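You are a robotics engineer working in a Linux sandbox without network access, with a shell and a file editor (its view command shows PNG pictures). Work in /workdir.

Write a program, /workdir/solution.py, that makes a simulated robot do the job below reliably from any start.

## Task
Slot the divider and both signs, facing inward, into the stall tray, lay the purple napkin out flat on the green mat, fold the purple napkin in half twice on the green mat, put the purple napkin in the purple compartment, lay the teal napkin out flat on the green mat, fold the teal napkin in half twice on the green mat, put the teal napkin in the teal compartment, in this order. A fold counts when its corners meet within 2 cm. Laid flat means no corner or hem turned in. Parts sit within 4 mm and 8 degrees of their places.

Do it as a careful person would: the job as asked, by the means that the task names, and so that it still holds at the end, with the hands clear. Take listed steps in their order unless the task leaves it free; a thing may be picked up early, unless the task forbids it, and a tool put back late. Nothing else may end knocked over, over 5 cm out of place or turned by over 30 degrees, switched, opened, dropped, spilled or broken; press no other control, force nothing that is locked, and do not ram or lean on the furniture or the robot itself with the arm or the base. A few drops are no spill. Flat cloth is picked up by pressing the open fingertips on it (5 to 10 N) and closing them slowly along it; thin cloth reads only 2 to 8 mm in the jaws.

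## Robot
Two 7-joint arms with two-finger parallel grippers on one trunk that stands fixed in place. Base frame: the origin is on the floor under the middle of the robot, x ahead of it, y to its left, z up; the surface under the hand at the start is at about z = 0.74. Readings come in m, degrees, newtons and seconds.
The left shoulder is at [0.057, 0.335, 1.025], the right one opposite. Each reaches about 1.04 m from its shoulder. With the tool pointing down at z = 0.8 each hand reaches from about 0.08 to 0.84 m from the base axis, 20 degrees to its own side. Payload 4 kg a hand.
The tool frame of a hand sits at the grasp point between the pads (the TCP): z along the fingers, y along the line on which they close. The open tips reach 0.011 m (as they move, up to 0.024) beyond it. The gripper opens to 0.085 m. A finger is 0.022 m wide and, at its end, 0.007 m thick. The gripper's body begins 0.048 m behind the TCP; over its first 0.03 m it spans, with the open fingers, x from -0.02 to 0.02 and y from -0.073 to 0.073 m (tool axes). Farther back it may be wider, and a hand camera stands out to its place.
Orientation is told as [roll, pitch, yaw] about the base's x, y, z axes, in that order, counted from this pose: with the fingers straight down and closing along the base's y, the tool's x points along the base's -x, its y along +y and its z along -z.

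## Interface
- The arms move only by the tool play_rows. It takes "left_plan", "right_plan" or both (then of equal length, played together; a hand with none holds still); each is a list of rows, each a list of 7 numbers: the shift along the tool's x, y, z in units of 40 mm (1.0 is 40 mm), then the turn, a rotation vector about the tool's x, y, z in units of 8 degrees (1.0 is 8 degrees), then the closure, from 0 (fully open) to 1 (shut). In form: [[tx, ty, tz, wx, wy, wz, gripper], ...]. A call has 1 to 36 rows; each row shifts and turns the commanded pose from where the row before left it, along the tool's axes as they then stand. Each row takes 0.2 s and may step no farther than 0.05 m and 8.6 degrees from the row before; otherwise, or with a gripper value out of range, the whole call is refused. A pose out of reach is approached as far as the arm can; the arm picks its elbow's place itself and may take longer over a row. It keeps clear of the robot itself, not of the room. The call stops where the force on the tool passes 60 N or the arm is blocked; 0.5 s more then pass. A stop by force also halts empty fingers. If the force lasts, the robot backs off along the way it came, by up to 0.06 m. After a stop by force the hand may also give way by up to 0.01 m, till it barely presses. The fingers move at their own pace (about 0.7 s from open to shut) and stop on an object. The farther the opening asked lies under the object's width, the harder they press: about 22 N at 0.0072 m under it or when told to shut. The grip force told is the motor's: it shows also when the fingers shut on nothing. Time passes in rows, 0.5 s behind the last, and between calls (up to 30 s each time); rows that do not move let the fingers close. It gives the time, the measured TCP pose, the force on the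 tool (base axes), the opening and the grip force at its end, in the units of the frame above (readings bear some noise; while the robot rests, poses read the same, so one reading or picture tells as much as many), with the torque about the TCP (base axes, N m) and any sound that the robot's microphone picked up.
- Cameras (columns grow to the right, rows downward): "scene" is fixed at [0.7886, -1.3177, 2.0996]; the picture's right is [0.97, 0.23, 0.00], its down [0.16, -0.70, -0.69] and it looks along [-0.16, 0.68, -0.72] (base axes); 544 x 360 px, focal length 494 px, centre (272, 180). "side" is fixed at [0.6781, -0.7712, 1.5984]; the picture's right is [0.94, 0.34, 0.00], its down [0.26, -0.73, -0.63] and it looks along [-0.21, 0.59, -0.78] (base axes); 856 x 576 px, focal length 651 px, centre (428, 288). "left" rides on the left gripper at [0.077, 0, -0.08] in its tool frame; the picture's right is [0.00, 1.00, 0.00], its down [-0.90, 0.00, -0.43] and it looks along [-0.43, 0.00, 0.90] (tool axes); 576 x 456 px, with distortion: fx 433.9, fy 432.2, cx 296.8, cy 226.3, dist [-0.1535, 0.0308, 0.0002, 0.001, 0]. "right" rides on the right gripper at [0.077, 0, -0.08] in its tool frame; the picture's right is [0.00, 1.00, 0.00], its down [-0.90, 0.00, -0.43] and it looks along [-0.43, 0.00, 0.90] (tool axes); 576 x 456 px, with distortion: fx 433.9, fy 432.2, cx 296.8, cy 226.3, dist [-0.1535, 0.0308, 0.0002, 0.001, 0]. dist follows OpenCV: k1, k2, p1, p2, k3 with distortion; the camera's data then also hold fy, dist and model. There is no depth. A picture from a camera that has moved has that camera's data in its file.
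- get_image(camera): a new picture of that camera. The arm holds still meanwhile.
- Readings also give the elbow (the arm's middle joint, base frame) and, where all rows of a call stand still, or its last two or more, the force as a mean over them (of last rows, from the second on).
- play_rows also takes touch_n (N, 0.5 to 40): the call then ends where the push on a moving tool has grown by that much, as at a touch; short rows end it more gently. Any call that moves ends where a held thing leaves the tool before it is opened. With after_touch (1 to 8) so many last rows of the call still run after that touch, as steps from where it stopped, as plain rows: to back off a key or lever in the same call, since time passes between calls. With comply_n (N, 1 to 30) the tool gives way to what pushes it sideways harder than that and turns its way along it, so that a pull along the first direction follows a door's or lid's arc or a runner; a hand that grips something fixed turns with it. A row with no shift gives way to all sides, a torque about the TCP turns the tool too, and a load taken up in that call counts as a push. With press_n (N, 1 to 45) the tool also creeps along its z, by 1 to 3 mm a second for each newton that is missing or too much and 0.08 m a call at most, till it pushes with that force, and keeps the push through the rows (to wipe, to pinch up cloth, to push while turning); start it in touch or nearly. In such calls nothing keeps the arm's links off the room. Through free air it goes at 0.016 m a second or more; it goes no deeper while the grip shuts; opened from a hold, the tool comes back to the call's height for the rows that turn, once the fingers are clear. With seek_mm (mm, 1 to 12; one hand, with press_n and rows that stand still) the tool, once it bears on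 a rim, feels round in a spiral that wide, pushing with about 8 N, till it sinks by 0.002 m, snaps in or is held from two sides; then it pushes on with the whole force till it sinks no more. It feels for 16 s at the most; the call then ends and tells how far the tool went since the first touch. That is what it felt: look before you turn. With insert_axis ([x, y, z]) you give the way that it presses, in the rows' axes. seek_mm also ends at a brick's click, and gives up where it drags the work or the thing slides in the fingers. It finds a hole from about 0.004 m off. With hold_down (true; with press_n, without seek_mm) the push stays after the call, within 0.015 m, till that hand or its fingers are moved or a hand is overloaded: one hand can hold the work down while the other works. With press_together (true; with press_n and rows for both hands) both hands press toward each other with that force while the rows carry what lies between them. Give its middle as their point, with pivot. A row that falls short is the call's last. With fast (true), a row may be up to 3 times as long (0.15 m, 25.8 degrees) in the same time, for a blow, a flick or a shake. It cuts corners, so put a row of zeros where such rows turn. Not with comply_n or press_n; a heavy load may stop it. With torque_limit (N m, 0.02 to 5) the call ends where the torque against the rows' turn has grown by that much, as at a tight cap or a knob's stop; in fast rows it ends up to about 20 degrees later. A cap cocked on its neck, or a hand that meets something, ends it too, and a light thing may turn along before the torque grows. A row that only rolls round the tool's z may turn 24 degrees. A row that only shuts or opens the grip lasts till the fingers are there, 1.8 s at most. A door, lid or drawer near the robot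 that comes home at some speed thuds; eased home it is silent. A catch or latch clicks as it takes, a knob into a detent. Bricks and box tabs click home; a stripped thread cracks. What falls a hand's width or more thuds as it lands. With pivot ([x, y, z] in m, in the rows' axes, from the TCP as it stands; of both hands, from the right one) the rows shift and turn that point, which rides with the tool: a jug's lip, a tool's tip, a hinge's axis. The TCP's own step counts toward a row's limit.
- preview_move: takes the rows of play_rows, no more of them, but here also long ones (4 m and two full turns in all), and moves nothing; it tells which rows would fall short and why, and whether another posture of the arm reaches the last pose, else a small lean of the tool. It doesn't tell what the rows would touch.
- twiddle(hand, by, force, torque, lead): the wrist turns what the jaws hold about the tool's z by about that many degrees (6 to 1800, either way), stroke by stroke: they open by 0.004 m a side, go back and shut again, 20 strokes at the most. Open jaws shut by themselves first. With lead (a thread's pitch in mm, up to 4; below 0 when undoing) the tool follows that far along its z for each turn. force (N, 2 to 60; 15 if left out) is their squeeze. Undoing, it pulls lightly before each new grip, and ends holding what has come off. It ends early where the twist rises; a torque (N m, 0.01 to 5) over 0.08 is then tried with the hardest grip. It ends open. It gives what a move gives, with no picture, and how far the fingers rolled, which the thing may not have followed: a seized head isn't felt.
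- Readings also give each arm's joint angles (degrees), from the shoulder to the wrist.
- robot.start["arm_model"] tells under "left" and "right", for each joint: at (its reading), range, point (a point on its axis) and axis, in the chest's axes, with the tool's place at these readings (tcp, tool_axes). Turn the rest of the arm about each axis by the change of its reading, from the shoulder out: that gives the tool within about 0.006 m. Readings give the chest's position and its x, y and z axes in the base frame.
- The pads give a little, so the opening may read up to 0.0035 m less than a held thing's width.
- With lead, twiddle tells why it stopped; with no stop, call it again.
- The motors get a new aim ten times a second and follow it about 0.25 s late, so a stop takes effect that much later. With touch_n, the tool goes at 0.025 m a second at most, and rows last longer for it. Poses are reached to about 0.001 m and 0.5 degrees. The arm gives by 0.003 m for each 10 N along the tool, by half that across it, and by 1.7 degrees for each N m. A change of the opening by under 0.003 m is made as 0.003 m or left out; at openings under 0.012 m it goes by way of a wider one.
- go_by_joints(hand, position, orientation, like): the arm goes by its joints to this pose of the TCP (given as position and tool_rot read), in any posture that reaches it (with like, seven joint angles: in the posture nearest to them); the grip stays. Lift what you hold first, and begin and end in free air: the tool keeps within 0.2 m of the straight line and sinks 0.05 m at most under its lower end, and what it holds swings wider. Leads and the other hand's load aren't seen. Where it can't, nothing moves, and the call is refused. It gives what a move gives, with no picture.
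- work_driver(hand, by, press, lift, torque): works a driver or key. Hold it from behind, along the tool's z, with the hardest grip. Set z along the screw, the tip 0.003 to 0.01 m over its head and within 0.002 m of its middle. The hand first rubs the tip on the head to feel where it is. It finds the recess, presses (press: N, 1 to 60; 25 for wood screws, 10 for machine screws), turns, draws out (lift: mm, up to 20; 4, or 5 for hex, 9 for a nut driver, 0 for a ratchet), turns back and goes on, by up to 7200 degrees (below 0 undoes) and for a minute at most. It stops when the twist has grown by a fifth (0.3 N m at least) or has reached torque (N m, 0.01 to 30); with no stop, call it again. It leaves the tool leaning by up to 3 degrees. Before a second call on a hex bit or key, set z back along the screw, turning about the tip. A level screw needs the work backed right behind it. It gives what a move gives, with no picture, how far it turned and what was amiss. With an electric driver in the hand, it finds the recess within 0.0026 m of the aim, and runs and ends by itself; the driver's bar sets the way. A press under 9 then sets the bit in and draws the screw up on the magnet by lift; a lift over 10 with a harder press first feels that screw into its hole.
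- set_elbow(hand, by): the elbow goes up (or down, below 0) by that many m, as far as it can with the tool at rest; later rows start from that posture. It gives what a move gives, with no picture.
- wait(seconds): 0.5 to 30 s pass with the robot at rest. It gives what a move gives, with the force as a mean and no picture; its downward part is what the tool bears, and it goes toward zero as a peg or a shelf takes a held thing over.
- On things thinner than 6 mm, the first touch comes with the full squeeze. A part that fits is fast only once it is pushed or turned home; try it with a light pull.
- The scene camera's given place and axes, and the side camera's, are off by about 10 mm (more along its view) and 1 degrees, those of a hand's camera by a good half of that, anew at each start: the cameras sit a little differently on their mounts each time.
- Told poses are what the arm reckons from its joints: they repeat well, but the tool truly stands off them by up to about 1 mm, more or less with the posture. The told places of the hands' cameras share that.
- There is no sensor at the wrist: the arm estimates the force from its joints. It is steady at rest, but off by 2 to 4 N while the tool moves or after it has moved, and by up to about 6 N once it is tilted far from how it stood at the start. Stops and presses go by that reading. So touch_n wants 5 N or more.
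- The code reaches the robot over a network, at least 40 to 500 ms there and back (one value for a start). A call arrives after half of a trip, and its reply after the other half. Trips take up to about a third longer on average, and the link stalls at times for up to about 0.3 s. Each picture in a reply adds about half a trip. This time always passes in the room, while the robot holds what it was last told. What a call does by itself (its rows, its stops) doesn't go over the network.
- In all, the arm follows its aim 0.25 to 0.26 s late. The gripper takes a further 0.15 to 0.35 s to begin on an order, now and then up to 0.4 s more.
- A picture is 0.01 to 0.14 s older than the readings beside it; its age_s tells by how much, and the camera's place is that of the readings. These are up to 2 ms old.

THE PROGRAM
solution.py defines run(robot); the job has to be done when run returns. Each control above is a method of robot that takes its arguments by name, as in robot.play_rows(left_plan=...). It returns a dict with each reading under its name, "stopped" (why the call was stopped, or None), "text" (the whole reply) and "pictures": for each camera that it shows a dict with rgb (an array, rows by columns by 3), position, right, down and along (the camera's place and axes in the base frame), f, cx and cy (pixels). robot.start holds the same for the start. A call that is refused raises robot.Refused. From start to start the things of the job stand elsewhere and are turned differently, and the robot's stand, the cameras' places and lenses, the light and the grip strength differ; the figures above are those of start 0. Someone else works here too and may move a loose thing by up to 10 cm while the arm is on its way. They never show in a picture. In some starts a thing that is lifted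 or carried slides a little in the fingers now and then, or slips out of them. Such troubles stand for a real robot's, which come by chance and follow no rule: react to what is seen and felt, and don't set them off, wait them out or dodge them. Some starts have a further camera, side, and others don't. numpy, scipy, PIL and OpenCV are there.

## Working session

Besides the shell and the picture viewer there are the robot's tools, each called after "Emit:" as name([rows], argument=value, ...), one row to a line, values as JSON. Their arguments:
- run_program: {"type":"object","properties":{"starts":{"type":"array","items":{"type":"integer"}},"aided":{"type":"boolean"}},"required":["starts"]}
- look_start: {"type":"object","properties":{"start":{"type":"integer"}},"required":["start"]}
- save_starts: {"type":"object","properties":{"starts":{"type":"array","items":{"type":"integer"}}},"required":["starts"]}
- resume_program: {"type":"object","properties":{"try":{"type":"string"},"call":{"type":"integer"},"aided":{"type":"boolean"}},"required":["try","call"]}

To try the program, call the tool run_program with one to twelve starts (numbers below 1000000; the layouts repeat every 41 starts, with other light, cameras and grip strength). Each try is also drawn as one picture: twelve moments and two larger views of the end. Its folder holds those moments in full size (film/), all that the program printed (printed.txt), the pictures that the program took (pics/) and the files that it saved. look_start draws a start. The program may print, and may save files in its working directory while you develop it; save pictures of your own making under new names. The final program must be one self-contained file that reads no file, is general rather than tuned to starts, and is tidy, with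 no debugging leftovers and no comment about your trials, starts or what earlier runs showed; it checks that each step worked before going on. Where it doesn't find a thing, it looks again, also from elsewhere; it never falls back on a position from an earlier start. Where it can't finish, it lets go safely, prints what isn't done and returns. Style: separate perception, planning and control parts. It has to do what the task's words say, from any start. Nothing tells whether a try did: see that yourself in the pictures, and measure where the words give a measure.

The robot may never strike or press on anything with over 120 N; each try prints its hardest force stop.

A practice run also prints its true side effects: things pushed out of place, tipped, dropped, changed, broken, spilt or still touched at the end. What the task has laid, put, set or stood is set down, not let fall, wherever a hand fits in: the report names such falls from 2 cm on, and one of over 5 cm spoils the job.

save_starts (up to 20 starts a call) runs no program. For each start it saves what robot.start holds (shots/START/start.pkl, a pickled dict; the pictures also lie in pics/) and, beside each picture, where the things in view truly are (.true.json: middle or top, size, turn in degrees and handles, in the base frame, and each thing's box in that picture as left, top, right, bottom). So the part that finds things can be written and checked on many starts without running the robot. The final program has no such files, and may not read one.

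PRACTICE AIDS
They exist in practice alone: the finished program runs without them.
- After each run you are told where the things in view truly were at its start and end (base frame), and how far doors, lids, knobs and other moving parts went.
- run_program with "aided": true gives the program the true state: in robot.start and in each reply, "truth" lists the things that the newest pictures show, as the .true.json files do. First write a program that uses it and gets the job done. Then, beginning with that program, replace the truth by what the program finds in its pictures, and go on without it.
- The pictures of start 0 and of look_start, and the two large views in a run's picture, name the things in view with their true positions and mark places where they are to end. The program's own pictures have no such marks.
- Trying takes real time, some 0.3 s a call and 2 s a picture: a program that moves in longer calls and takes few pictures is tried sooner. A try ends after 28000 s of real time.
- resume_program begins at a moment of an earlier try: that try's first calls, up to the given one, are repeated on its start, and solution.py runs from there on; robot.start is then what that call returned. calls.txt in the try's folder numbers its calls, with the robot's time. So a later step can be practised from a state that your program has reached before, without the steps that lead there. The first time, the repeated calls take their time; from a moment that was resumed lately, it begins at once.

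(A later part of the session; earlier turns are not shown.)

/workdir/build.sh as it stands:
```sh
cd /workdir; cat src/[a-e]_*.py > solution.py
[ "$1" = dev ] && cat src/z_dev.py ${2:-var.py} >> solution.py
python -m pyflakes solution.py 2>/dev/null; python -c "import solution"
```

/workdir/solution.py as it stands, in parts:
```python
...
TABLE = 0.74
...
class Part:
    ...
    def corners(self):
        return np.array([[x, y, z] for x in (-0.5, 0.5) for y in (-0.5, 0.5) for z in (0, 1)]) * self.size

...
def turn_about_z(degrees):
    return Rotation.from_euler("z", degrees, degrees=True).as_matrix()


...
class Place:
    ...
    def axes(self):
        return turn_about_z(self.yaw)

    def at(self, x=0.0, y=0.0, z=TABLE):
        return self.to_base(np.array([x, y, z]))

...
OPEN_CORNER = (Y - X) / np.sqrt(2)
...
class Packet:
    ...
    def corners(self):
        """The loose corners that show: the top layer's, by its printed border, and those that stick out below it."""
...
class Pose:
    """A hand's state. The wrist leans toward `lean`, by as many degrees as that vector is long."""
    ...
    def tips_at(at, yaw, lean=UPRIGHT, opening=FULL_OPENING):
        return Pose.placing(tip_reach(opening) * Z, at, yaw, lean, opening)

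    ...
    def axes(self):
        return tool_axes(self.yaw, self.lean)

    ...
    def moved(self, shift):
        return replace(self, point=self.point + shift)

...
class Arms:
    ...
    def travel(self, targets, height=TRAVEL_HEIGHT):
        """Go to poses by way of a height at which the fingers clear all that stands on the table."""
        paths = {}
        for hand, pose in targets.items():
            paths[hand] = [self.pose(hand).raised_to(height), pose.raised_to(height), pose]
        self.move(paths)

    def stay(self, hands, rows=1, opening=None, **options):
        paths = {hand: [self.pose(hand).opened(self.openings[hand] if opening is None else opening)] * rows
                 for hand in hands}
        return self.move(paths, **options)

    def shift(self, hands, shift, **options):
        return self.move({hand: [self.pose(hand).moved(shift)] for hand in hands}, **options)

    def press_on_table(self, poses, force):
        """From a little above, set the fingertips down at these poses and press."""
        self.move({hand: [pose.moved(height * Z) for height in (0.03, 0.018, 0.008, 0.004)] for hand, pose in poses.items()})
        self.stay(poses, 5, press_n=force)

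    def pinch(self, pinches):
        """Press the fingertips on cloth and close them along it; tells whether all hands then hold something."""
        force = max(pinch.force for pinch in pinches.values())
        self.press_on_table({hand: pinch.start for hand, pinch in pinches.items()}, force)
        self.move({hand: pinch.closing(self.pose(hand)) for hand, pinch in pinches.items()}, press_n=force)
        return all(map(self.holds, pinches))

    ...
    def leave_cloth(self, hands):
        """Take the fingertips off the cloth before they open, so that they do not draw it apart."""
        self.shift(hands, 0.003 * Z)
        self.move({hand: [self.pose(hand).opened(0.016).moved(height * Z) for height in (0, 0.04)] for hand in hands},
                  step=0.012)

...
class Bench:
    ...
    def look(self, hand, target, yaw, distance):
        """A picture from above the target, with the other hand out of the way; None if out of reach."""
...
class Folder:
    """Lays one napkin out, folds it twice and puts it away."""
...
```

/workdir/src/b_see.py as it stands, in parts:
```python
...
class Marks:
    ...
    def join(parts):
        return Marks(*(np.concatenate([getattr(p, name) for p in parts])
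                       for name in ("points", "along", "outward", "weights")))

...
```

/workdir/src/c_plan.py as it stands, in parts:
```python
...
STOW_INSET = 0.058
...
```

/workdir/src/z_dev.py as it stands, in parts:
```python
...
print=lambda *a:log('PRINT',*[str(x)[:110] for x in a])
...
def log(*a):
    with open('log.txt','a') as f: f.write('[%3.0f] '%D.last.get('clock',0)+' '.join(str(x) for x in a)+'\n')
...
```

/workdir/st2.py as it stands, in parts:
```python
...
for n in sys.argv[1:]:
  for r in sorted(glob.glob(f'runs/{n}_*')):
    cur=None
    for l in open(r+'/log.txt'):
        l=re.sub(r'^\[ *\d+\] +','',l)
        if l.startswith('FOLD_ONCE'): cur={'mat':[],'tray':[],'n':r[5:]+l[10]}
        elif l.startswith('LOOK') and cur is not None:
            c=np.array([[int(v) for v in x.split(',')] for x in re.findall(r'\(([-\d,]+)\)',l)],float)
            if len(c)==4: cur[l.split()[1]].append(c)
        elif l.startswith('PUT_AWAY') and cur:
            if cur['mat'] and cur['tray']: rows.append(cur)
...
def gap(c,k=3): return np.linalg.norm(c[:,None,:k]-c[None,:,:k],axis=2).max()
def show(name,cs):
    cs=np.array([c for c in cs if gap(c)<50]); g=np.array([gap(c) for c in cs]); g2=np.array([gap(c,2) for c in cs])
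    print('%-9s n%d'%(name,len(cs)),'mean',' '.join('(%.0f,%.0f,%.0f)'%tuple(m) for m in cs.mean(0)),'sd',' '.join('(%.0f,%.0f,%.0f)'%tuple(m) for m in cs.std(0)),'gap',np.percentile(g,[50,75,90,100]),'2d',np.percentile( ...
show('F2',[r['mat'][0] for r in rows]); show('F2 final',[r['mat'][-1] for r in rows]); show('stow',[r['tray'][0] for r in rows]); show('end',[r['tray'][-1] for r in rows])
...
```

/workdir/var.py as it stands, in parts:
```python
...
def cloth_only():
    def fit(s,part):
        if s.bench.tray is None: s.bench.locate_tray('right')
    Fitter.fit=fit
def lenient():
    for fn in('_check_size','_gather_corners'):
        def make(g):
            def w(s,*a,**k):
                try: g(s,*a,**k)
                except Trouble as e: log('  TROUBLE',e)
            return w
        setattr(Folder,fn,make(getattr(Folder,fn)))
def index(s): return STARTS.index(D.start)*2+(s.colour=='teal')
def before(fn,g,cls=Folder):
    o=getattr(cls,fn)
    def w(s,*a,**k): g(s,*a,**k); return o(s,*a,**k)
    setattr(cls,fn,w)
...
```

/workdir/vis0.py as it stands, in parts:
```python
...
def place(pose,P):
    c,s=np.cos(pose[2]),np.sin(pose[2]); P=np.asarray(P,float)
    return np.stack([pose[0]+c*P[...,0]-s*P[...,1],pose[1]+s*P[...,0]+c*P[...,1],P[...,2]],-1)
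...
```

```bash
cd /workdir && cat >> st2.py <<'EOF'
f=lambda c:''.join('(%d,%d,%d)'%tuple(p) for p in c)
for name,sel in(('no mat jog',lambda r:gap(r['mat'][0]-r['mat'][-1])<2.5),('mat jog',lambda r:gap(r['mat'][0]-r['mat'][-1])>=2.5)):
    R=[r for r in rows if sel(r)]; print(name); show('F2',[r['mat'][0] for r in R]); show('stow',[r['tray'][0] for r in R]); show('end',[r['tray'][-1] for r in R])
for r in rows:
    if gap(r['tray'][-1])>=17: print(r['n'],' | '.join(f(c) for c in [r['mat'][0]]+r['mat'][1:][-1:]+r['tray']))
EOF
python st2.py 034 039 041 | tail -n +9
```

```text
no mat jog
F2        n37 mean (-2,-3,2) (1,-0,0) (-0,2,1) (1,1,1) sd (2,2,1) (3,2,0) (2,2,1) (3,2,1) gap [ 9. 11. 13. 16.] 2d [ 9. 11. 13. 16.]
stow      n36 mean (-5,-7,6) (3,1,5) (-1,4,6) (3,2,6) sd (4,4,1) (3,3,0) (3,3,1) (4,4,1) gap [17. 20. 24. 43.] 2d [17. 20. 24. 43.]
end       n36 mean (-2,-2,10) (2,-2,5) (-2,3,9) (2,0,9) sd (2,2,4) (2,2,1) (2,2,3) (2,2,4) gap [10. 14. 16. 19.] 2d [ 9. 11. 13. 16.]
mat jog
F2        n32 mean (-5,-4,1) (3,-1,0) (2,3,1) (1,1,1) sd (2,2,1) (4,2,0) (4,3,0) (4,4,0) gap [15. 18. 19. 22.] 2d [15. 18. 19. 22.]
stow      n31 mean (-4,-5,9) (4,-1,6) (-2,4,9) (2,1,9) sd (3,4,4) (3,2,2) (3,3,3) (2,3,4) gap [14. 17. 23. 27.] 2d [13. 17. 23. 26.]
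end       n32 mean (-4,-2,10) (4,-3,6) (-2,4,9) (2,0,10) sd (3,4,5) (3,4,2) (3,3,3) (3,3,4) gap [13. 17. 21. 35.] 2d [13. 17. 20. 30.]
034_start1t (-1,-4,2)(1,0,0)(1,6,1)(-2,-2,1) | (-1,-3,0)(3,0,0)(-1,4,1)(0,-1,1) | (-2,-4,5)(4,1,5)(-2,5,5)(0,-1,6) | (-3,-1,10)(-4,-8,5)(6,10,5)(2,-1,11)
034_start18t (-6,-1,1)(6,-1,0)(0,0,1)(0,3,1) | (-2,0,11)(2,-2,0)(0,1,3)(1,2,8) | (-14,-12,16)(6,2,5)(3,4,8)(2,5,8) | (-4,-4,10)(4,-3,5)(0,4,8)(0,4,9) | (-2,4,7)(-1,-12,5)(3,6,7)(1,3,7)
034_start2p (-9,-5,1)(12,1,0)(1,4,0)(-4,0,1) | (-4,-2,0)(8,-4,2)(-2,4,6)(0,1,5) | (-6,-4,5)(11,-3,8)(-2,6,11)(-3,0,8)
034_start3p (-2,-3,2)(0,-1,0)(1,4,1)(1,0,1) | (-2,-3,1)(2,0,0)(-3,3,2)(2,0,5) | (-6,-10,8)(5,1,5)(-3,7,7)(5,1,9)
034_start4t (-4,-6,2)(-3,-4,0)(0,4,1)(6,5,1) | (-2,-1,3)(4,-1,2)(-4,1,1)(2,1,3) | (-6,-6,6)(12,0,11)(-5,4,6)(0,2,10) | (-12,-5,8)(11,-1,7)(-6,5,8)(6,1,9) | (-8,-1,6)(7,-10,6)(-8,1,6)(8,9,8) | (-4,4,5)(5,-16,6)(-10,2,7)(8,9,7)
034_start6t (-7,-4,2)(0,-3,0)(5,2,1)(1,4,1) | (-4,0,0)(0,-6,0)(3,1,0)(1,5,0) | (-35,-39,5)(-13,-19,5)(21,28,5)(28,30,14) | (-26,-25,5)(0,-11,8)(16,21,9)(11,15,13) | (-11,-9,6)(3,-8,7)(4,12,6)(2,5,9) | (-13,-12,23)(8,-3,7)(4,13,5)(1,2,13)
034_start7p (-8,-4,1)(8,0,0)(3,4,1)(-3,-1,1) | (-1,1,1)(6,-3,0)(-1,4,4)(-2,-2,0) | (-9,-13,7)(7,0,5)(1,10,8)(0,3,5) | (-3,-9,5)(6,-2,5)(0,8,8)(-1,2,6)
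039_start29t (-5,-1,2)(1,-4,0)(0,2,1)(2,5,1) | (-5,-1,2)(1,-4,0)(0,2,1)(2,5,1) | (-3,-61,95)(-8,5,34)(7,36,70)(4,18,66)
039_start36p (-1,-3,1)(-3,-3,0)(0,5,1)(4,1,1) | (-1,-3,1)(-3,-3,0)(0,5,1)(4,1,1) | (-1,-4,7)(-4,-3,5)(0,7,5)(6,1,6) | (-2,0,22)(-1,-5,5)(-2,3,5)(7,1,17)
041_start19p (-1,-4,1)(0,0,0)(0,4,0)(2,1,1) | (-1,-4,1)(0,0,0)(0,4,0)(2,1,1) | (-6,-10,6)(-1,-1,5)(0,6,6)(7,5,6) | (-5,-5,22)(2,1,5)(0,3,11)(4,1,10)
041_start24p (-7,-5,1)(2,-4,0)(-1,0,1)(5,9,1) | (-3,-2,3)(5,-3,0)(-5,1,3)(3,3,0) | (-5,-4,6)(13,-7,5)(-8,2,9)(0,8,6) | (-5,2,8)(11,-12,5)(-6,4,9)(0,4,6)
041_start26p (0,-2,3)(0,-1,0)(-2,1,1)(1,1,1) | (0,-2,3)(0,-1,0)(-2,1,1)(1,1,1) | (-3,-8,7)(2,0,5)(0,5,6)(2,1,6) | (-4,-3,17)(2,-7,5)(0,9,15)(2,2,13)
041_start39t (-4,-6,1)(-3,-1,0)(-3,1,1)(11,7,1) | (0,-3,2)(0,1,0)(-2,3,3)(2,-1,3) | (-1,-17,5)(1,1,6)(-2,9,9)(2,6,7) | (-4,-10,5)(2,0,6)(1,9,7)(1,1,9)
```

```bash
cd /workdir && cat > vx.py <<'EOF'
def hadamard24(seed):
    q=23; chi=np.array([0]+[1 if pow(a,11,q)==1 else -1 for a in range(1,q)]); chi[0]=1
    H=np.array([np.roll(chi,i) for i in range(q)]+[-np.ones(q,int)])
    rng=np.random.default_rng(seed); H=H[:,rng.permutation(q)]
    a,b=rng.permutation(np.where(H[:,0]<0)[0]),rng.permutation(np.where(H[:,0]>0)[0])
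    return H[np.c_[a,b].ravel()][:,1:]
V={}
def design(levels,seed):
    H=hadamard24(seed)
    def choose(s):
        V.update({k:v[int(h>0)] for (k,v),h in zip(levels.items(),H[index(s)])}); s.v=' '.join('%s=%s'%kv for kv in V.items())
    before('lay_out',choose)
def bend(stages,dyaw,roll,scale):
    return stages[:1]+[([Pose.tips_at(p.tips,p.yaw+dyaw,p.lean*scale+roll*X,p.opening) for p in ps],st) for ps,st in stages[1:]]
def turned(p,d):
    return replace(p,start=replace(p.start,yaw=p.start.yaw+d),pin=turn_about_z(d)@np.array(p.pin))
EOF
cat > v42.py <<'EOF'
def variant(robot):
    global fold_path,stow_path,middle_pinches,crease_pinch,corner_pinch
    cloth_only(); lenient()
    design(dict(fy=(-10,10),fr=(-10,10),fp=(-5,5),fl=(36,48),sy=(-8,8),sr=(-10,10),sp=(-7,7),sl=(15,32),sd=(36,46),jg=(8,13),jd=(0,8)),1)
    fp,sp,mp,cp,kp=fold_path,stow_path,middle_pinches,crease_pinch,corner_pinch
    fold_path=lambda pinch,over,way,yaw,lean: fp(pinch,over,way,yaw,lean) if lean<30 else bend(fp(pinch,over,way,yaw,V['fl']),V['fy'],V['fr'],1)
    stow_path=lambda *a: bend(sp(*a),V['sy'],V['sr'],V['sl']/25)
    middle_pinches=lambda p:(mp(p)[0],turned(mp(p)[1],V['fp']))
    def crease_pinch(p):
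        global STOW_DEPTH
        STOW_DEPTH=V['sd']/1000; return turned(cp(p),V['sp'])
    def gather(s,look,floor,neat,room=np.inf):
        if floor==TABLE: return
        j=kp(s.packet,floor,room)
        if j is None: return
        j=replace(j,gap=V['jg']/1000,start=j.start.moved(s.packet.place.axes@OPEN_CORNER*(4-V['jd'])/1000))
        s.arms.travel({'right':j.start.moved(0.05*Z)}); s.arms.pinch({'right':j}); s.arms.leave_cloth(['right']); look()
        c=s.packet.corners()[0]-0.009*OPEN_CORNER
        p=Pose.tips_at(s.packet.place.at(*c[:2],floor),j.start.yaw,j.start.lean,0.0)
        s.arms.travel({'right':p.moved(0.05*Z)}); s.arms.press_on_table({'right':p},5); s.arms.shift(['right'],0.05*Z); s.arms.stay(['right'],opening=0.03); look()
    Folder._gather_corners=gather
EOF
cat vc.py vx.py v42.py > var.py; ./build.sh dev; python -c "
import solution as s, numpy as np
H=s.hadamard24(1); print(np.abs(H.T@H-24*np.eye(22)).max(), H[::2].sum(0))"
```

```text
0.0 [0 0 0 0 0 0 0 0 0 0 0 0 0 0 0 0 0 0 0 0 0 0]
```

Emit:
run_program(starts=[1,2,3,4,5,6,7,8,13,15,18,37], aided=true)

```text
start 1: the program ran to its end; ended at 450 s after 188 calls; force stops 0; side effects: none; picture: runs/042_start1/film.png
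truly, at the start (base frame, m): plywood divider middle [0.662, -0.141, 0.767], turned -115.0 degrees; stall sign middle [0.643, -0.079, 0.776], turned -115.0 degrees; stall sign middle [0.602, -0.166, 0.776], turned -115.0 degrees; purple napkin middle [0.37, 0.29, 0.74], its own corners [[0.23, 0.43, 0.74], [0.23, 0.15, 0.74], [0.51, 0.15, 0.74], [0.51, 0.43, 0.74]], 100% lying open; green mat top [0.4, -0.035, 0.74], turned -90.0 degrees; purple compartment top [0.33, -0.37, 0.745], turned -90.0 degrees; teal napkin middle [0.67, 0.29, 0.74], its own corners [[0.53, 0.43, 0.74], [0.53, 0.15, 0.74], [0.81, 0.15, 0.74], [0.81, 0.43, 0.74]], 100% lying open; teal compartment top [0.521, -0.37, 0.745], turned -90.0 degrees; sign block middle [0.642, -0.132, 0.75], turned -115.0 degrees; stall tray middle [0.435, -0.37, 0.757], turned -90.0 degrees
truly, at the end (base frame, m): plywood divider middle [0.662, -0.141, 0.767], turned -115.0 degrees; stall sign middle [0.643, -0.079, 0.776], turned -115.0 degrees; stall sign middle [0.602, -0.166, 0.776], turned -115.0 degrees; purple napkin middle [0.343, -0.379, 0.749], its own corners [[0.268, -0.328, 0.745], [0.284, -0.328, 0.745], [0.279, -0.319, 0.745], [0.28, -0.32, 0.746]], 22% lying open; green mat top [0.4, -0.035, 0.74], turned -90.0 degrees; purple compartment top [0.33, -0.37, 0.745], turned -90.0 degrees; teal napkin middle [0.526, -0.381, 0.75], its own corners [[0.459, -0.331, 0.749], [0.464, -0.326, 0.745], [0.462, -0.318, 0.749], [0.465, -0.327, 0.748]], 21% lying open; teal compartment top [0.521, -0.37, 0.745], turned -90.0 degrees; stall tray middle [0.435, -0.37, 0.757], turned -90.0 degrees

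start 2: the program ran to its end; ended at 443 s after 198 calls; force stops 0; side effects: none; picture: runs/042_start2/film.png
truly, at the start (base frame, m): plywood divider middle [0.657, -0.111, 0.767], turned -81.0 degrees; stall sign middle [0.606, -0.07, 0.776], turned -81.0 degrees; stall sign middle [0.62, -0.165, 0.776], turned -81.0 degrees; purple napkin middle [0.37, 0.29, 0.74], its own corners [[0.23, 0.43, 0.74], [0.23, 0.15, 0.74], [0.51, 0.15, 0.74], [0.51, 0.43, 0.74]], 100% lying open; green mat top [0.4, -0.035, 0.74], turned -90.0 degrees; purple compartment top [0.331, -0.37, 0.745], turned -90.0 degrees; teal napkin middle [0.67, 0.29, 0.74], its own corners [[0.53, 0.43, 0.74], [0.53, 0.15, 0.74], [0.81, 0.15, 0.74], [0.81, 0.43, 0.74]], 100% lying open; teal compartment top [0.522, -0.37, 0.745], turned -90.0 degrees; stall tray middle [0.435, -0.37, 0.757], turned -90.0 degrees; sign block middle [0.635, -0.115, 0.75], turned -81.0 degrees
truly, at the end (base frame, m): plywood divider middle [0.657, -0.111, 0.767], turned -81.0 degrees; stall sign middle [0.606, -0.07, 0.776], turned -81.0 degrees; stall sign middle [0.62, -0.165, 0.776], turned -81.0 degrees; purple napkin middle [0.344, -0.381, 0.75], its own corners [[0.279, -0.327, 0.745], [0.308, -0.312, 0.745], [0.282, -0.319, 0.745], [0.283, -0.319, 0.746]], 21% lying open; purple compartment top [0.331, -0.37, 0.745], turned -90.0 degrees; teal napkin middle [0.534, -0.372, 0.752], its own corners [[0.458, -0.326, 0.747], [0.49, -0.315, 0.748], [0.464, -0.32, 0.751], [0.469, -0.322, 0.75]], 21% lying open; teal compartment top [0.522, -0.37, 0.745], turned -90.0 degrees; stall tray middle [0.435, -0.37, 0.757], turned -90.0 degrees

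start 3: the program ran to its end; ended at 367 s after 158 calls; force stops 0; side effects: none; picture: runs/042_start3/film.png
truly, at the start (base frame, m): plywood divider middle [0.665, -0.106, 0.767], turned -82.0 degrees; stall sign middle [0.614, -0.065, 0.776], turned -82.0 degrees; stall sign middle [0.628, -0.16, 0.776], turned -82.0 degrees; purple napkin middle [0.37, 0.29, 0.74], its own corners [[0.23, 0.43, 0.74], [0.23, 0.15, 0.74], [0.51, 0.15, 0.74], [0.51, 0.43, 0.74]], 100% lying open; green mat top [0.4, -0.035, 0.74], turned -90.0 degrees; purple compartment top [0.331, -0.37, 0.745], turned -90.0 degrees; teal napkin middle [0.67, 0.29, 0.74], its own corners [[0.53, 0.43, 0.74], [0.53, 0.15, 0.74], [0.81, 0.15, 0.74], [0.81, 0.43, 0.74]], 100% lying open; teal compartment top [0.522, -0.37, 0.745], turned -90.0 degrees; stall tray middle [0.435, -0.37, 0.757], turned -90.0 degrees; sign block middle [0.643, -0.109, 0.75], turned -82.0 degrees
truly, at the end (base frame, m): plywood divider middle [0.665, -0.106, 0.767], turned -82.0 degrees; stall sign middle [0.614, -0.065, 0.776], turned -82.0 degrees; stall sign middle [0.628, -0.16, 0.776], turned -82.0 degrees; purple napkin middle [0.329, -0.381, 0.751], its own corners [[0.249, -0.348, 0.746], [0.255, -0.336, 0.745], [0.243, -0.34, 0.746], [0.26, -0.334, 0.746]], 23% lying open; green mat top [0.4, -0.035, 0.74], turned -90.0 degrees; purple compartment top [0.331, -0.37, 0.745], turned -90.0 degrees; teal napkin middle [0.526, -0.377, 0.751], its own corners [[0.444, -0.343, 0.746], [0.458, -0.332, 0.745], [0.444, -0.338, 0.745], [0.446, -0.338, 0.746]], 21% lying open; teal compartment top [0.522, -0.37, 0.745], turned -90.0 degrees; stall tray middle [0.435, -0.37, 0.757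], turned -90.0 degrees

start 4: the program ran to its end; ended at 214 s after 88 calls; force stops 0; side effects: none; picture: runs/042_start4/film.png
truly, at the start (base frame, m): plywood divider middle [0.662, 0.003, 0.767], turned -88.0 degrees; stall sign middle [0.617, 0.05, 0.776], turned -88.0 degrees; stall sign middle [0.619, -0.046, 0.776], turned -88.0 degrees; purple napkin middle [0.37, 0.39, 0.74], its own corners [[0.23, 0.53, 0.74], [0.23, 0.25, 0.74], [0.51, 0.25, 0.74], [0.51, 0.53, 0.74]], 100% lying open; green mat top [0.4, 0.065, 0.74], turned -90.0 degrees; purple compartment top [0.33, -0.27, 0.745], turned -90.0 degrees; teal napkin middle [0.67, 0.39, 0.74], its own corners [[0.53, 0.53, 0.74], [0.53, 0.25, 0.74], [0.81, 0.25, 0.74], [0.81, 0.53, 0.74]], 100% lying open; teal compartment top [0.521, -0.27, 0.745], turned -90.0 degrees; sign block middle [0.64, 0.003, 0.75], turned -88.0 degrees; stall tray middle [0.435, -0.27, 0.757], turned -90.0 degrees
truly, at the end (base frame, m): plywood divider middle [0.662, 0.003, 0.767], turned -88.0 degrees; stall sign middle [0.617, 0.05, 0.776], turned -88.0 degrees; stall sign middle [0.619, -0.046, 0.776], turned -88.0 degrees; purple napkin middle [0.348, -0.271, 0.751], its own corners [[0.273, -0.22, 0.746], [0.291, -0.216, 0.745], [0.279, -0.215, 0.746], [0.286, -0.208, 0.746]], 21% lying open; green mat top [0.4, 0.065, 0.74], turned -90.0 degrees; purple compartment top [0.33, -0.27, 0.745], turned -90.0 degrees; teal napkin middle [0.67, 0.39, 0.74], its own corners [[0.53, 0.53, 0.74], [0.53, 0.25, 0.74], [0.81, 0.25, 0.74], [0.81, 0.53, 0.74]], 100% lying open; teal compartment top [0.521, -0.27, 0.745], turned -90.0 degrees; stall tray middle [0.435, -0.27, 0.757],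 turned -90.0 degrees

start 5: the program ran to its end; ended at 375 s after 173 calls; force stops 0; side effects: none; picture: runs/042_start5/film.png
truly, at the start (base frame, m): plywood divider middle [0.711, -0.045, 0.767], turned -85.0 degrees; stall sign middle [0.663, -0.002, 0.776], turned -85.0 degrees; stall sign middle [0.671, -0.097, 0.776], turned -85.0 degrees; purple napkin middle [0.42, 0.34, 0.74], its own corners [[0.28, 0.48, 0.74], [0.28, 0.2, 0.74], [0.56, 0.2, 0.74], [0.56, 0.48, 0.74]], 100% lying open; green mat top [0.45, 0.015, 0.74], turned -90.0 degrees; purple compartment top [0.38, -0.32, 0.745], turned -90.0 degrees; teal napkin middle [0.72, 0.34, 0.74], its own corners [[0.58, 0.48, 0.74], [0.58, 0.2, 0.74], [0.86, 0.2, 0.74], [0.86, 0.48, 0.74]], 100% lying open; teal compartment top [0.571, -0.32, 0.745], turned -90.0 degrees; sign block middle [0.689, -0.047, 0.75], turned -85.0 degrees; stall tray middle [0.485, -0.32, 0.757], turned -90.0 degrees
truly, at the end (base frame, m): plywood divider middle [0.711, -0.045, 0.767], turned -85.0 degrees; stall sign middle [0.663, -0.002, 0.776], turned -85.0 degrees; stall sign middle [0.671, -0.097, 0.776], turned -85.0 degrees; purple napkin middle [0.39, -0.321, 0.75], its own corners [[0.316, -0.286, 0.753], [0.337, -0.271, 0.745], [0.327, -0.272, 0.749], [0.316, -0.285, 0.748]], 20% lying open; green mat top [0.45, 0.015, 0.74], turned -90.0 degrees; purple compartment top [0.38, -0.32, 0.745], turned -90.0 degrees; teal napkin middle [0.572, -0.336, 0.749], its own corners [[0.482, -0.318, 0.746], [0.489, -0.312, 0.745], [0.491, -0.305, 0.746], [0.482, -0.321, 0.745]], 22% lying open; teal compartment top [0.571, -0.32, 0.745], turned -90.0 degrees; stall tray middle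 [0.485, -0.32, 0.757], turned -90.0 degrees

start 6: the program ran to its end; ended at 408 s after 190 calls; force stops 0; side effects: none; picture: runs/042_start6/film.png
truly, at the start (base frame, m): plywood divider middle [0.662, -0.104, 0.767], turned -91.0 degrees; stall sign middle [0.619, -0.055, 0.776], turned -91.0 degrees; stall sign middle [0.617, -0.151, 0.776], turned -91.0 degrees; purple napkin middle [0.37, 0.29, 0.74], its own corners [[0.23, 0.43, 0.74], [0.23, 0.15, 0.74], [0.51, 0.15, 0.74], [0.51, 0.43, 0.74]], 100% lying open; green mat top [0.4, -0.035, 0.74], turned -90.0 degrees; purple compartment top [0.331, -0.37, 0.745], turned -90.0 degrees; teal napkin middle [0.67, 0.29, 0.74], its own corners [[0.53, 0.43, 0.74], [0.53, 0.15, 0.74], [0.81, 0.15, 0.74], [0.81, 0.43, 0.74]], 100% lying open; teal compartment top [0.522, -0.37, 0.745], turned -90.0 degrees; stall tray middle [0.435, -0.37, 0.757], turned -90.0 degrees; sign block middle [0.64, -0.103, 0.75], turned -91.0 degrees
truly, at the end (base frame, m): plywood divider middle [0.662, -0.104, 0.767], turned -91.0 degrees; stall sign middle [0.619, -0.055, 0.776], turned -91.0 degrees; stall sign middle [0.617, -0.151, 0.776], turned -91.0 degrees; purple napkin middle [0.331, -0.379, 0.75], its own corners [[0.265, -0.325, 0.749], [0.267, -0.323, 0.745], [0.257, -0.325, 0.745], [0.266, -0.332, 0.746]], 21% lying open; green mat top [0.4, -0.035, 0.74], turned -90.0 degrees; purple compartment top [0.331, -0.37, 0.745], turned -90.0 degrees; teal napkin middle [0.539, -0.381, 0.753], its own corners [[0.471, -0.325, 0.746], [0.487, -0.327, 0.745], [0.475, -0.321, 0.749], [0.482, -0.317, 0.745]], 21% lying open; teal compartment top [0.522, -0.37, 0.745], turned -90.0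 degrees; stall tray middle [0.435, -0.37, 0.757], turned -90.0 degrees

start 7: the program ran to its end; ended at 460 s after 188 calls; force stops 0; side effects: none; picture: runs/042_start7/film.png
truly, at the start (base frame, m): plywood divider middle [0.657, -0.096, 0.767], turned -82.0 degrees; stall sign middle [0.607, -0.054, 0.776], turned -82.0 degrees; stall sign middle [0.62, -0.149, 0.776], turned -82.0 degrees; purple napkin middle [0.37, 0.29, 0.74], its own corners [[0.23, 0.43, 0.74], [0.23, 0.15, 0.74], [0.51, 0.15, 0.74], [0.51, 0.43, 0.74]], 100% lying open; green mat top [0.4, -0.035, 0.74], turned -90.0 degrees; purple compartment top [0.33, -0.37, 0.745], turned -90.0 degrees; teal napkin middle [0.67, 0.29, 0.74], its own corners [[0.53, 0.43, 0.74], [0.53, 0.15, 0.74], [0.81, 0.15, 0.74], [0.81, 0.43, 0.74]], 100% lying open; teal compartment top [0.521, -0.37, 0.745], turned -90.0 degrees; sign block middle [0.635, -0.099, 0.75], turned -82.0 degrees; stall tray middle [0.435, -0.37, 0.757], turned -90.0 degrees
truly, at the end (base frame, m): plywood divider middle [0.657, -0.096, 0.767], turned -82.0 degrees; stall sign middle [0.607, -0.054, 0.776], turned -82.0 degrees; stall sign middle [0.62, -0.149, 0.776], turned -82.0 degrees; purple napkin middle [0.336, -0.372, 0.754], its own corners [[0.285, -0.323, 0.754], [0.278, -0.318, 0.745], [0.278, -0.31, 0.749], [0.285, -0.318, 0.752]], 19% lying open; green mat top [0.4, -0.035, 0.74], turned -90.0 degrees; purple compartment top [0.33, -0.37, 0.745], turned -90.0 degrees; teal napkin middle [0.53, -0.379, 0.75], its own corners [[0.465, -0.33, 0.746], [0.467, -0.33, 0.746], [0.464, -0.32, 0.748], [0.47, -0.322, 0.75]], 20% lying open; teal compartment top [0.521, -0.37, 0.745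], turned -90.0 degrees; stall tray middle [0.435, -0.37, 0.757], turned -90.0 degrees

start 8: the program ran to its end; ended at 364 s after 173 calls; force stops 0; side effects: none; picture: runs/042_start8/film.png
truly, at the start (base frame, m): plywood divider middle [0.715, -0.056, 0.767], turned -96.0 degrees; stall sign middle [0.676, -0.003, 0.776], turned -96.0 degrees; stall sign middle [0.666, -0.099, 0.776], turned -96.0 degrees; purple napkin middle [0.42, 0.34, 0.74], its own corners [[0.28, 0.48, 0.74], [0.28, 0.2, 0.74], [0.56, 0.2, 0.74], [0.56, 0.48, 0.74]], 100% lying open; green mat top [0.45, 0.015, 0.74], turned -90.0 degrees; purple compartment top [0.381, -0.32, 0.745], turned -90.0 degrees; teal napkin middle [0.72, 0.34, 0.74], its own corners [[0.58, 0.48, 0.74], [0.58, 0.2, 0.74], [0.86, 0.2, 0.74], [0.86, 0.48, 0.74]], 100% lying open; teal compartment top [0.572, -0.32, 0.745], turned -90.0 degrees; stall tray middle [0.485, -0.32, 0.757], turned -90.0 degrees; sign block middle [0.693, -0.054, 0.75], turned -96.0 degrees
truly, at the end (base frame, m): plywood divider middle [0.715, -0.056, 0.767], turned -96.0 degrees; stall sign middle [0.676, -0.003, 0.776], turned -96.0 degrees; stall sign middle [0.666, -0.099, 0.776], turned -96.0 degrees; purple napkin middle [0.383, -0.328, 0.75], its own corners [[0.298, -0.296, 0.745], [0.309, -0.289, 0.745], [0.314, -0.278, 0.745], [0.302, -0.296, 0.745]], 21% lying open; green mat top [0.45, 0.015, 0.74], turned -90.0 degrees; purple compartment top [0.381, -0.32, 0.745], turned -90.0 degrees; teal napkin middle [0.572, -0.33, 0.752], its own corners [[0.505, -0.287, 0.748], [0.502, -0.287, 0.745], [0.498, -0.282, 0.746], [0.507, -0.28, 0.746]], 20% lying open; teal compartment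 top [0.572, -0.32, 0.745], turned -90.0 degrees; stall tray middle [0.485, -0.32, 0.757], turned -90.0 degrees

start 13: the program ran to its end; ended at 371 s after 175 calls; force stops 0; side effects: none; picture: runs/042_start13/film.png
truly, at the start (base frame, m): plywood divider middle [0.667, -0.008, 0.767], turned -96.0 degrees; stall sign middle [0.628, 0.044, 0.776], turned -96.0 degrees; stall sign middle [0.619, -0.051, 0.776], turned -96.0 degrees; purple napkin middle [0.37, 0.39, 0.74], its own corners [[0.23, 0.53, 0.74], [0.23, 0.25, 0.74], [0.51, 0.25, 0.74], [0.51, 0.53, 0.74]], 100% lying open; green mat top [0.4, 0.065, 0.74], turned -90.0 degrees; purple compartment top [0.33, -0.27, 0.745], turned -90.0 degrees; teal napkin middle [0.67, 0.39, 0.74], its own corners [[0.53, 0.53, 0.74], [0.53, 0.25, 0.74], [0.81, 0.25, 0.74], [0.81, 0.53, 0.74]], 100% lying open; teal compartment top [0.521, -0.27, 0.745], turned -90.0 degrees; stall tray middle [0.435, -0.27, 0.757], turned -90.0 degrees; sign block middle [0.645, -0.006, 0.75], turned -96.0 degrees
truly, at the end (base frame, m): plywood divider middle [0.667, -0.008, 0.767], turned -96.0 degrees; stall sign middle [0.628, 0.044, 0.776], turned -96.0 degrees; stall sign middle [0.619, -0.051, 0.776], turned -96.0 degrees; purple napkin middle [0.345, -0.28, 0.755], its own corners [[0.309, -0.211, 0.747], [0.308, -0.216, 0.745], [0.301, -0.208, 0.745], [0.312, -0.212, 0.747]], 19% lying open; green mat top [0.4, 0.065, 0.74], turned -90.0 degrees; purple compartment top [0.33, -0.27, 0.745], turned -90.0 degrees; teal napkin middle [0.523, -0.27, 0.752], its own corners [[0.45, -0.232, 0.759], [0.477, -0.243, 0.745], [0.446, -0.216, 0.754], [0.456, -0.218, 0.756]], 21% lying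 open; teal compartment top [0.521, -0.27, 0.745], turned -90.0 degrees; stall tray middle [0.435, -0.27, 0.757], turned -90.0 degrees

start 15: the program ran to its end; ended at 400 s after 189 calls; force stops 0; side effects: none; picture: runs/042_start15/film.png
truly, at the start (base frame, m): plywood divider middle [0.663, -0.05, 0.767], turned -104.0 degrees; stall sign middle [0.631, 0.007, 0.776], turned -104.0 degrees; stall sign middle [0.609, -0.087, 0.776], turned -104.0 degrees; purple napkin middle [0.37, 0.34, 0.74], its own corners [[0.23, 0.48, 0.74], [0.23, 0.2, 0.74], [0.51, 0.2, 0.74], [0.51, 0.48, 0.74]], 100% lying open; green mat top [0.4, 0.015, 0.74], turned -90.0 degrees; purple compartment top [0.331, -0.32, 0.745], turned -90.0 degrees; teal napkin middle [0.67, 0.34, 0.74], its own corners [[0.53, 0.48, 0.74], [0.53, 0.2, 0.74], [0.81, 0.2, 0.74], [0.81, 0.48, 0.74]], 100% lying open; teal compartment top [0.522, -0.32, 0.745], turned -90.0 degrees; sign block middle [0.641, -0.045, 0.75], turned -104.0 degrees; stall tray middle [0.435, -0.32, 0.757], turned -90.0 degrees
truly, at the end (base frame, m): plywood divider middle [0.663, -0.05, 0.767], turned -104.0 degrees; stall sign middle [0.631, 0.007, 0.776], turned -104.0 degrees; stall sign middle [0.609, -0.087, 0.776], turned -104.0 degrees; purple napkin middle [0.34, -0.324, 0.752], its own corners [[0.268, -0.275, 0.747], [0.283, -0.275, 0.745], [0.279, -0.268, 0.747], [0.277, -0.274, 0.748]], 20% lying open; green mat top [0.4, 0.015, 0.74], turned -90.0 degrees; purple compartment top [0.331, -0.32, 0.745], turned -90.0 degrees; teal napkin middle [0.54, -0.33, 0.755], its own corners [[0.51, -0.265, 0.747], [0.495, -0.269, 0.745], [0.501, -0.268, 0.746], [0.517,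 -0.269, 0.745]], 17% lying open; teal compartment top [0.522, -0.32, 0.745], turned -90.0 degrees; stall tray middle [0.435, -0.32, 0.757], turned -90.0 degrees

start 18: the program ran to its end; ended at 396 s after 191 calls; force stops 0; side effects: none; picture: runs/042_start18/film.png
truly, at the start (base frame, m): plywood divider middle [0.712, 0.155, 0.767], turned -90.0 degrees; stall sign middle [0.668, 0.203, 0.776], turned -90.0 degrees; stall sign middle [0.668, 0.107, 0.776], turned -90.0 degrees; purple napkin middle [0.42, 0.54, 0.74], its own corners [[0.28, 0.68, 0.74], [0.28, 0.4, 0.74], [0.56, 0.4, 0.74], [0.56, 0.68, 0.74]], 100% lying open; green mat top [0.45, 0.215, 0.74], turned -90.0 degrees; purple compartment top [0.381, -0.12, 0.745], turned -90.0 degrees; teal napkin middle [0.72, 0.54, 0.74], its own corners [[0.58, 0.68, 0.74], [0.58, 0.4, 0.74], [0.86, 0.4, 0.74], [0.86, 0.68, 0.74]], 100% lying open; teal compartment top [0.572, -0.12, 0.745], turned -90.0 degrees; stall tray middle [0.485, -0.12, 0.757], turned -90.0 degrees
truly, at the end (base frame, m): plywood divider middle [0.712, 0.155, 0.767], turned -90.0 degrees; stall sign middle [0.668, 0.203, 0.776], turned -90.0 degrees; stall sign middle [0.668, 0.107, 0.776], turned -90.0 degrees; purple napkin middle [0.39, -0.124, 0.753], its own corners [[0.317, -0.081, 0.746], [0.339, -0.076, 0.746], [0.335, -0.073, 0.754], [0.337, -0.075, 0.755]], 18% lying open; green mat top [0.45, 0.215, 0.74], turned -90.0 degrees; purple compartment top [0.381, -0.12, 0.745], turned -90.0 degrees; teal napkin middle [0.581, -0.125, 0.751], its own corners [[0.515, -0.076, 0.747], [0.523, -0.072, 0.745], [0.517, -0.07, 0.747], [0.523, -0.072, 0.746]], 20% lying open; teal compartment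 top [0.572, -0.12, 0.745], turned -90.0 degrees

start 37: the program ran to its end; ended at 414 s after 188 calls; force stops 0; side effects: none; picture: runs/042_start37/film.png
truly, at the start (base frame, m): plywood divider middle [0.662, -0.095, 0.767], turned -90.0 degrees; stall sign middle [0.618, -0.047, 0.776], turned -90.0 degrees; stall sign middle [0.618, -0.143, 0.776], turned -90.0 degrees; purple napkin middle [0.37, 0.29, 0.74], its own corners [[0.23, 0.43, 0.74], [0.23, 0.15, 0.74], [0.51, 0.15, 0.74], [0.51, 0.43, 0.74]], 100% lying open; green mat top [0.4, -0.035, 0.74], turned -90.0 degrees; purple compartment top [0.331, -0.37, 0.745], turned -90.0 degrees; teal napkin middle [0.67, 0.29, 0.74], its own corners [[0.53, 0.43, 0.74], [0.53, 0.15, 0.74], [0.81, 0.15, 0.74], [0.81, 0.43, 0.74]], 100% lying open; teal compartment top [0.522, -0.37, 0.745], turned -90.0 degrees; stall tray middle [0.435, -0.37, 0.757], turned -90.0 degrees; sign block middle [0.64, -0.095, 0.75], turned -90.0 degrees
truly, at the end (base frame, m): plywood divider middle [0.662, -0.095, 0.767], turned -90.0 degrees; stall sign middle [0.618, -0.047, 0.776], turned -90.0 degrees; stall sign middle [0.618, -0.143, 0.776], turned -90.0 degrees; purple napkin middle [0.333, -0.379, 0.749], its own corners [[0.264, -0.335, 0.757], [0.266, -0.33, 0.745], [0.259, -0.328, 0.749], [0.269, -0.329, 0.747]], 21% lying open; green mat top [0.4, -0.035, 0.74], turned -90.0 degrees; purple compartment top [0.331, -0.37, 0.745], turned -90.0 degrees; teal napkin middle [0.533, -0.373, 0.751], its own corners [[0.463, -0.326, 0.745], [0.486, -0.314, 0.745], [0.472, -0.316, 0.746], [0.473, -0.32, 0.746]], 19% lying open; teal compartment top [0.522, -0.37, 0.745], turned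 -90.0 degrees; stall tray middle [0.435, -0.37, 0.757], turned -90.0 degrees
```

```bash
cd /workdir; cat > rg.py <<'EOF'
import glob,re,sys,numpy as np
np.set_printoptions(suppress=True,precision=1,linewidth=200)
def load(runs):
  rows=[]
  for n in runs:
    for r in sorted(glob.glob(f'runs/{n}_*')):
      cur=None
      for l in open(r+'/log.txt'):
        l=re.sub(r'^\[ *\d+\] +','',l)
        if l.startswith('FOLD_ONCE'): cur={'mat':[],'tray':[],'snap':[],'seen':[],'n':r[5:8]+'s'+r[14:]+l[10],'v':{k:float(v) for k,v in (x.split('=') for x in l.split()[2:])},'w':[],'note':''}; rows.append(cur)
        elif l.startswith(('LOOK','snap')) and cur is not None:
            c=np.array([[int(v) for v in x.split(',')] for x in re.findall(r'\(([-\d,]+)\)',l)],float)
            if len(c)==4: cur[l.split()[1] if l[0]=='L' else 'snap'].append(c); cur['seen'].append(l.split()[-1])
        elif l.startswith('pinch') and cur: cur['w'].append(float(re.findall(r'[\d.]+',l)[0])*1000)
        elif l.startswith('PUT_AWAY'): last=cur; cur=None
        elif l.startswith(('PRINT','TROUBLE','REACH')): rows[-1]['note']+=l[:70].strip()
  return rows
def gap(c,k=3): return np.linalg.norm(c[:,None,:k]-c[None,:,:k],axis=2).max()
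f=lambda c:''.join('(%d,%d,%d)'%tuple(p) for p in c)
def comp(c): return np.r_[(c[0]-c[1])[:2],((c[2]+c[3]-c[0]-c[1])/2)[:2],(c[3]-c[2])[:2],gap(c)]
def reg(rows,get,keys,cov=None,lim=45):
    R=[r for r in rows if get(r) is not None and gap(get(r))<lim]
    Y=np.array([comp(get(r)) for r in R]); A=np.array([[r['v'][k] for k in keys] for r in R]); lo,hi=A.min(0),A.max(0); A=(A-(lo+hi)/2)/((hi-lo)/2)
    if cov: A=np.c_[A,[cov(r) for r in R]]
    A=np.c_[np.ones(len(R)),A]; B=np.linalg.lstsq(A,Y,rcond=None)[0]; sd=np.sqrt(((Y-A@B)**2).sum(0)/(len(R)-A.shape[1]))
    print('n',len(R),'   c0-c1 x,y | in-out x,y | c3-c2 x,y | gap')
    for k,b in zip(['mean']+['%s %g..%g'%x for x in zip(keys,lo,hi)]+['cov']*9,B): print('%-12s'%k,b)
    print('%-12s'%'sd',sd,'se',(sd/np.sqrt(len(R))).round(1))
def show(name,cs):
    cs=np.array(cs); g=np.array([gap(c) for c in cs]); ok=cs[g<45]
    print('%-9s n%d'%(name,len(cs)),'mean',''.join('(%.0f,%.0f,%.0f)'%tuple(m) for m in ok.mean(0)),'sd',''.join('(%.0f,%.0f,%.0f)'%tuple(m) for m in ok.std(0)),' '.join('%d'%x for x in np.sort(g).round()))
EOF
python - <<'EOF'
from rg import *
R=load(['042'])
for r in R: print(r['n'],' '.join('%s%g'%kv for kv in r['v'].items()),'| %d |'%gap(r['mat'][0]),' '.join('%d'%gap(c) for c in r['tray']),r['note'])
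reg(R,lambda r:r['mat'][0],['fy','fr','fp','fl'])
reg(R,lambda r:r['tray'][0] if r['tray'] else None,['sy','sr','sp','sl','sd'],cov=lambda r:comp(r['mat'][0])[:1]+6)
reg(R,lambda r:r['tray'][1] if len(r['tray'])>1 else None,['jg','jd'],cov=lambda r:[gap(r['tray'][0])-18])
EOF
```

```text
042s1p fy-10 fr10 fp-5 fl48 sy-8 sr-10 sp-7 sl32 sd36 jg13 jd0 | 13 | 19 11 15 
042s1t fy10 fr10 fp5 fl36 sy8 sr-10 sp-7 sl32 sd36 jg13 jd8 | 11 | 13 11 12 
042s13p fy10 fr10 fp5 fl48 sy-8 sr-10 sp7 sl15 sd36 jg13 jd0 | 10 | 18 10 10 
042s13t fy-10 fr-10 fp5 fl36 sy8 sr10 sp-7 sl32 sd46 jg13 jd0 | 19 | 40 
042s15p fy-10 fr-10 fp5 fl48 sy8 sr-10 sp7 sl15 sd46 jg13 jd8 | 11 | 15 13 14 
042s15t fy-10 fr10 fp5 fl36 sy-8 sr-10 sp7 sl32 sd36 jg8 jd8 | 34 | 28 20 21 
042s18p fy10 fr10 fp-5 fl36 sy-8 sr10 sp7 sl32 sd46 jg13 jd8 | 29 | 19 25 22 
042s18t fy10 fr10 fp5 fl48 sy8 sr-10 sp7 sl15 sd46 jg8 jd0 | 12 | 13 12 7 
042s2p fy-10 fr-10 fp-5 fl36 sy-8 sr-10 sp-7 sl15 sd36 jg8 jd0 | 38 | 42 28 31 
042s2t fy10 fr-10 fp-5 fl48 sy-8 sr10 sp7 sl32 sd46 jg13 jd0 | 43 | 37 28 32 
042s3p fy10 fr-10 fp5 fl48 sy8 sr10 sp-7 sl32 sd36 jg8 jd8 | 14 | 16 
042s3t fy-10 fr10 fp-5 fl36 sy8 sr10 sp7 sl15 sd36 jg8 jd8 | 10 | 17 
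042s37p fy-10 fr-10 fp5 fl48 sy8 sr10 sp7 sl32 sd36 jg8 jd0 | 16 | 16 15 12 
042s37t fy-10 fr-10 fp-5 fl48 sy-8 sr-10 sp-7 sl32 sd46 jg8 jd8 | 27 | 31 22 25 
042s4p fy-10 fr-10 fp-5 fl36 sy8 sr-10 sp7 sl15 sd46 jg13 jd8 | 14 |  REACH 87 ['_lay_down', 'put_away'] .9, -74.6] right_elbow: [0.2259, -0PRINT Stopped: the right hand does not get to where it is sent. Not do
042s5p fy10 fr10 fp-5 fl48 sy8 sr-10 sp-7 sl32 sd46 jg8 jd8 | 32 | 45 25 26 
042s5t fy-10 fr10 fp-5 fl48 sy8 sr10 sp-7 sl15 sd36 jg13 jd0 | 14 | 18 
042s6p fy10 fr-10 fp5 fl36 sy-8 sr10 sp-7 sl15 sd36 jg13 jd8 | 8 | 8 10 10 
042s6t fy10 fr-10 fp-5 fl36 sy8 sr-10 sp7 sl32 sd36 jg13 jd0 | 24 | 19 13 15 
042s7p fy-10 fr10 fp5 fl36 sy-8 sr10 sp7 sl32 sd46 jg8 jd0 | 19 | 14 18 14 
042s7t fy10 fr-10 fp5 fl36 sy-8 sr-10 sp-7 sl15 sd46 jg8 jd0 | 4 | 19 12 9 
042s8p fy10 fr10 fp-5 fl36 sy8 sr10 sp-7 sl15 sd46 jg8 jd0 | 26 | 22 
042s8t fy-10 fr10 fp5 fl48 sy-8 sr10 sp-7 sl15 sd46 jg13 jd8 | 18 | 20 12 9 
n 23    c0-c1 x,y | in-out x,y | c3-c2 x,y | gap
mean         [-7.  -1.6  1.6  4.6 -0.1 -2.5 20.2]
fy -10..10   [-4.8 -3.3 -2.  -1.2 -2.8 -1.1  0.3]
fr -10..10   [ 6.4  1.8  1.3  0.6 -0.3 -1.  -0.6]
fp -5..5     [13.8  4.8  1.4 -0.2  9.6  2.6 -5. ]
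fl 36..48    [-1.9 -0.8 -0.5 -0.4 -2.2 -0.6  0.1]
sd           [ 7.5  5.   3.7  2.3  6.6  5.3 10. ] se [1.6 1.  0.8 0.5 1.4 1.1 2.1]
n 21    c0-c1 x,y | in-out x,y | c3-c2 x,y | gap
mean         [-10.5  -7.3   0.    5.3   4.2  -2.9  21.7]
sy -8..8     [-3.   0.1 -0.8  0.6 -0.6 -0.4 -0.9]
sr -10..10   [ 0.9  1.4 -0.8 -0.2  0.2 -0.3 -0.9]
sp -7..7     [ 3.1  1.   0.6 -1.7  3.   2.2 -1.7]
sl 15..32    [-1.3  0.9 -0.9  1.   0.6  0.4  2.2]
sd 36..46    [-2.8 -0.3  0.4  1.8 -2.4 -1.7  1.8]
cov          [ 0.7  0.3  0.1  0.1  0.3  0.  -0.2]
sd           [7.9 5.8 5.1 4.3 7.8 6.5 9.1] se [1.7 1.3 1.1 0.9 1.7 1.4 2. ]
n 17    c0-c1 x,y | in-out x,y | c3-c2 x,y | gap
mean         [-3.6 -2.7  0.1  3.2  5.5 -3.6 15.1]
jg 8..13     [-5.3  1.7 -0.9 -0.5 -0.2  1.4 -0.4]
jd 0..8      [ 0.6 -0.5  2.  -1.1 -0.2 -1.1  0.3]
cov          [-0.9 -0.3 -0.3 -0.1 -0.2  0.   0.5]
sd           [8.3 3.1 4.3 2.7 4.5 3.6 4.3] se [2.  0.7 1.  0.7 1.1 0.9 1. ]
```

```bash
cd /workdir && cat > v43.py <<'EOF'
def variant(robot):
    global fold_path,stow_path,middle_pinches,crease_pinch,corner_pinch
    cloth_only(); lenient()
    design(dict(fy=(-5,0),fr=(3,10),fp=(0,1.2),sy=(-12,-4),sr=(0,10),sp=(0,5),sl=(12,25),sd=(34,40),si=(58,66)),2)
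    fp,sp,mp,cp,kp=fold_path,stow_path,middle_pinches,crease_pinch,corner_pinch
    fold_path=lambda pinch,over,way,yaw,lean: fp(pinch,over,way,yaw,lean) if lean<30 else bend(fp(pinch,over,way,yaw,lean),V['fy'],V['fr'],1)
    stow_path=lambda *a: bend(sp(*a),V['sy'],V['sr'],V['sl']/25)
    middle_pinches=lambda p:(mp(p)[0],turned(mp(p)[1],V['fp']))
    def crease_pinch(p):
        global STOW_DEPTH,STOW_INSET
        STOW_DEPTH=V['sd']/1000; STOW_INSET=V['si']/1000; return turned(cp(p),V['sp'])
    g=Folder._gather_corners
    Folder._gather_corners=lambda s,look,floor,neat,room=np.inf: None if floor==TABLE else g(s,look,floor,neat,room)
EOF
cat vc.py vx.py v43.py > var.py; ./build.sh dev
```

```text
(no output)
```

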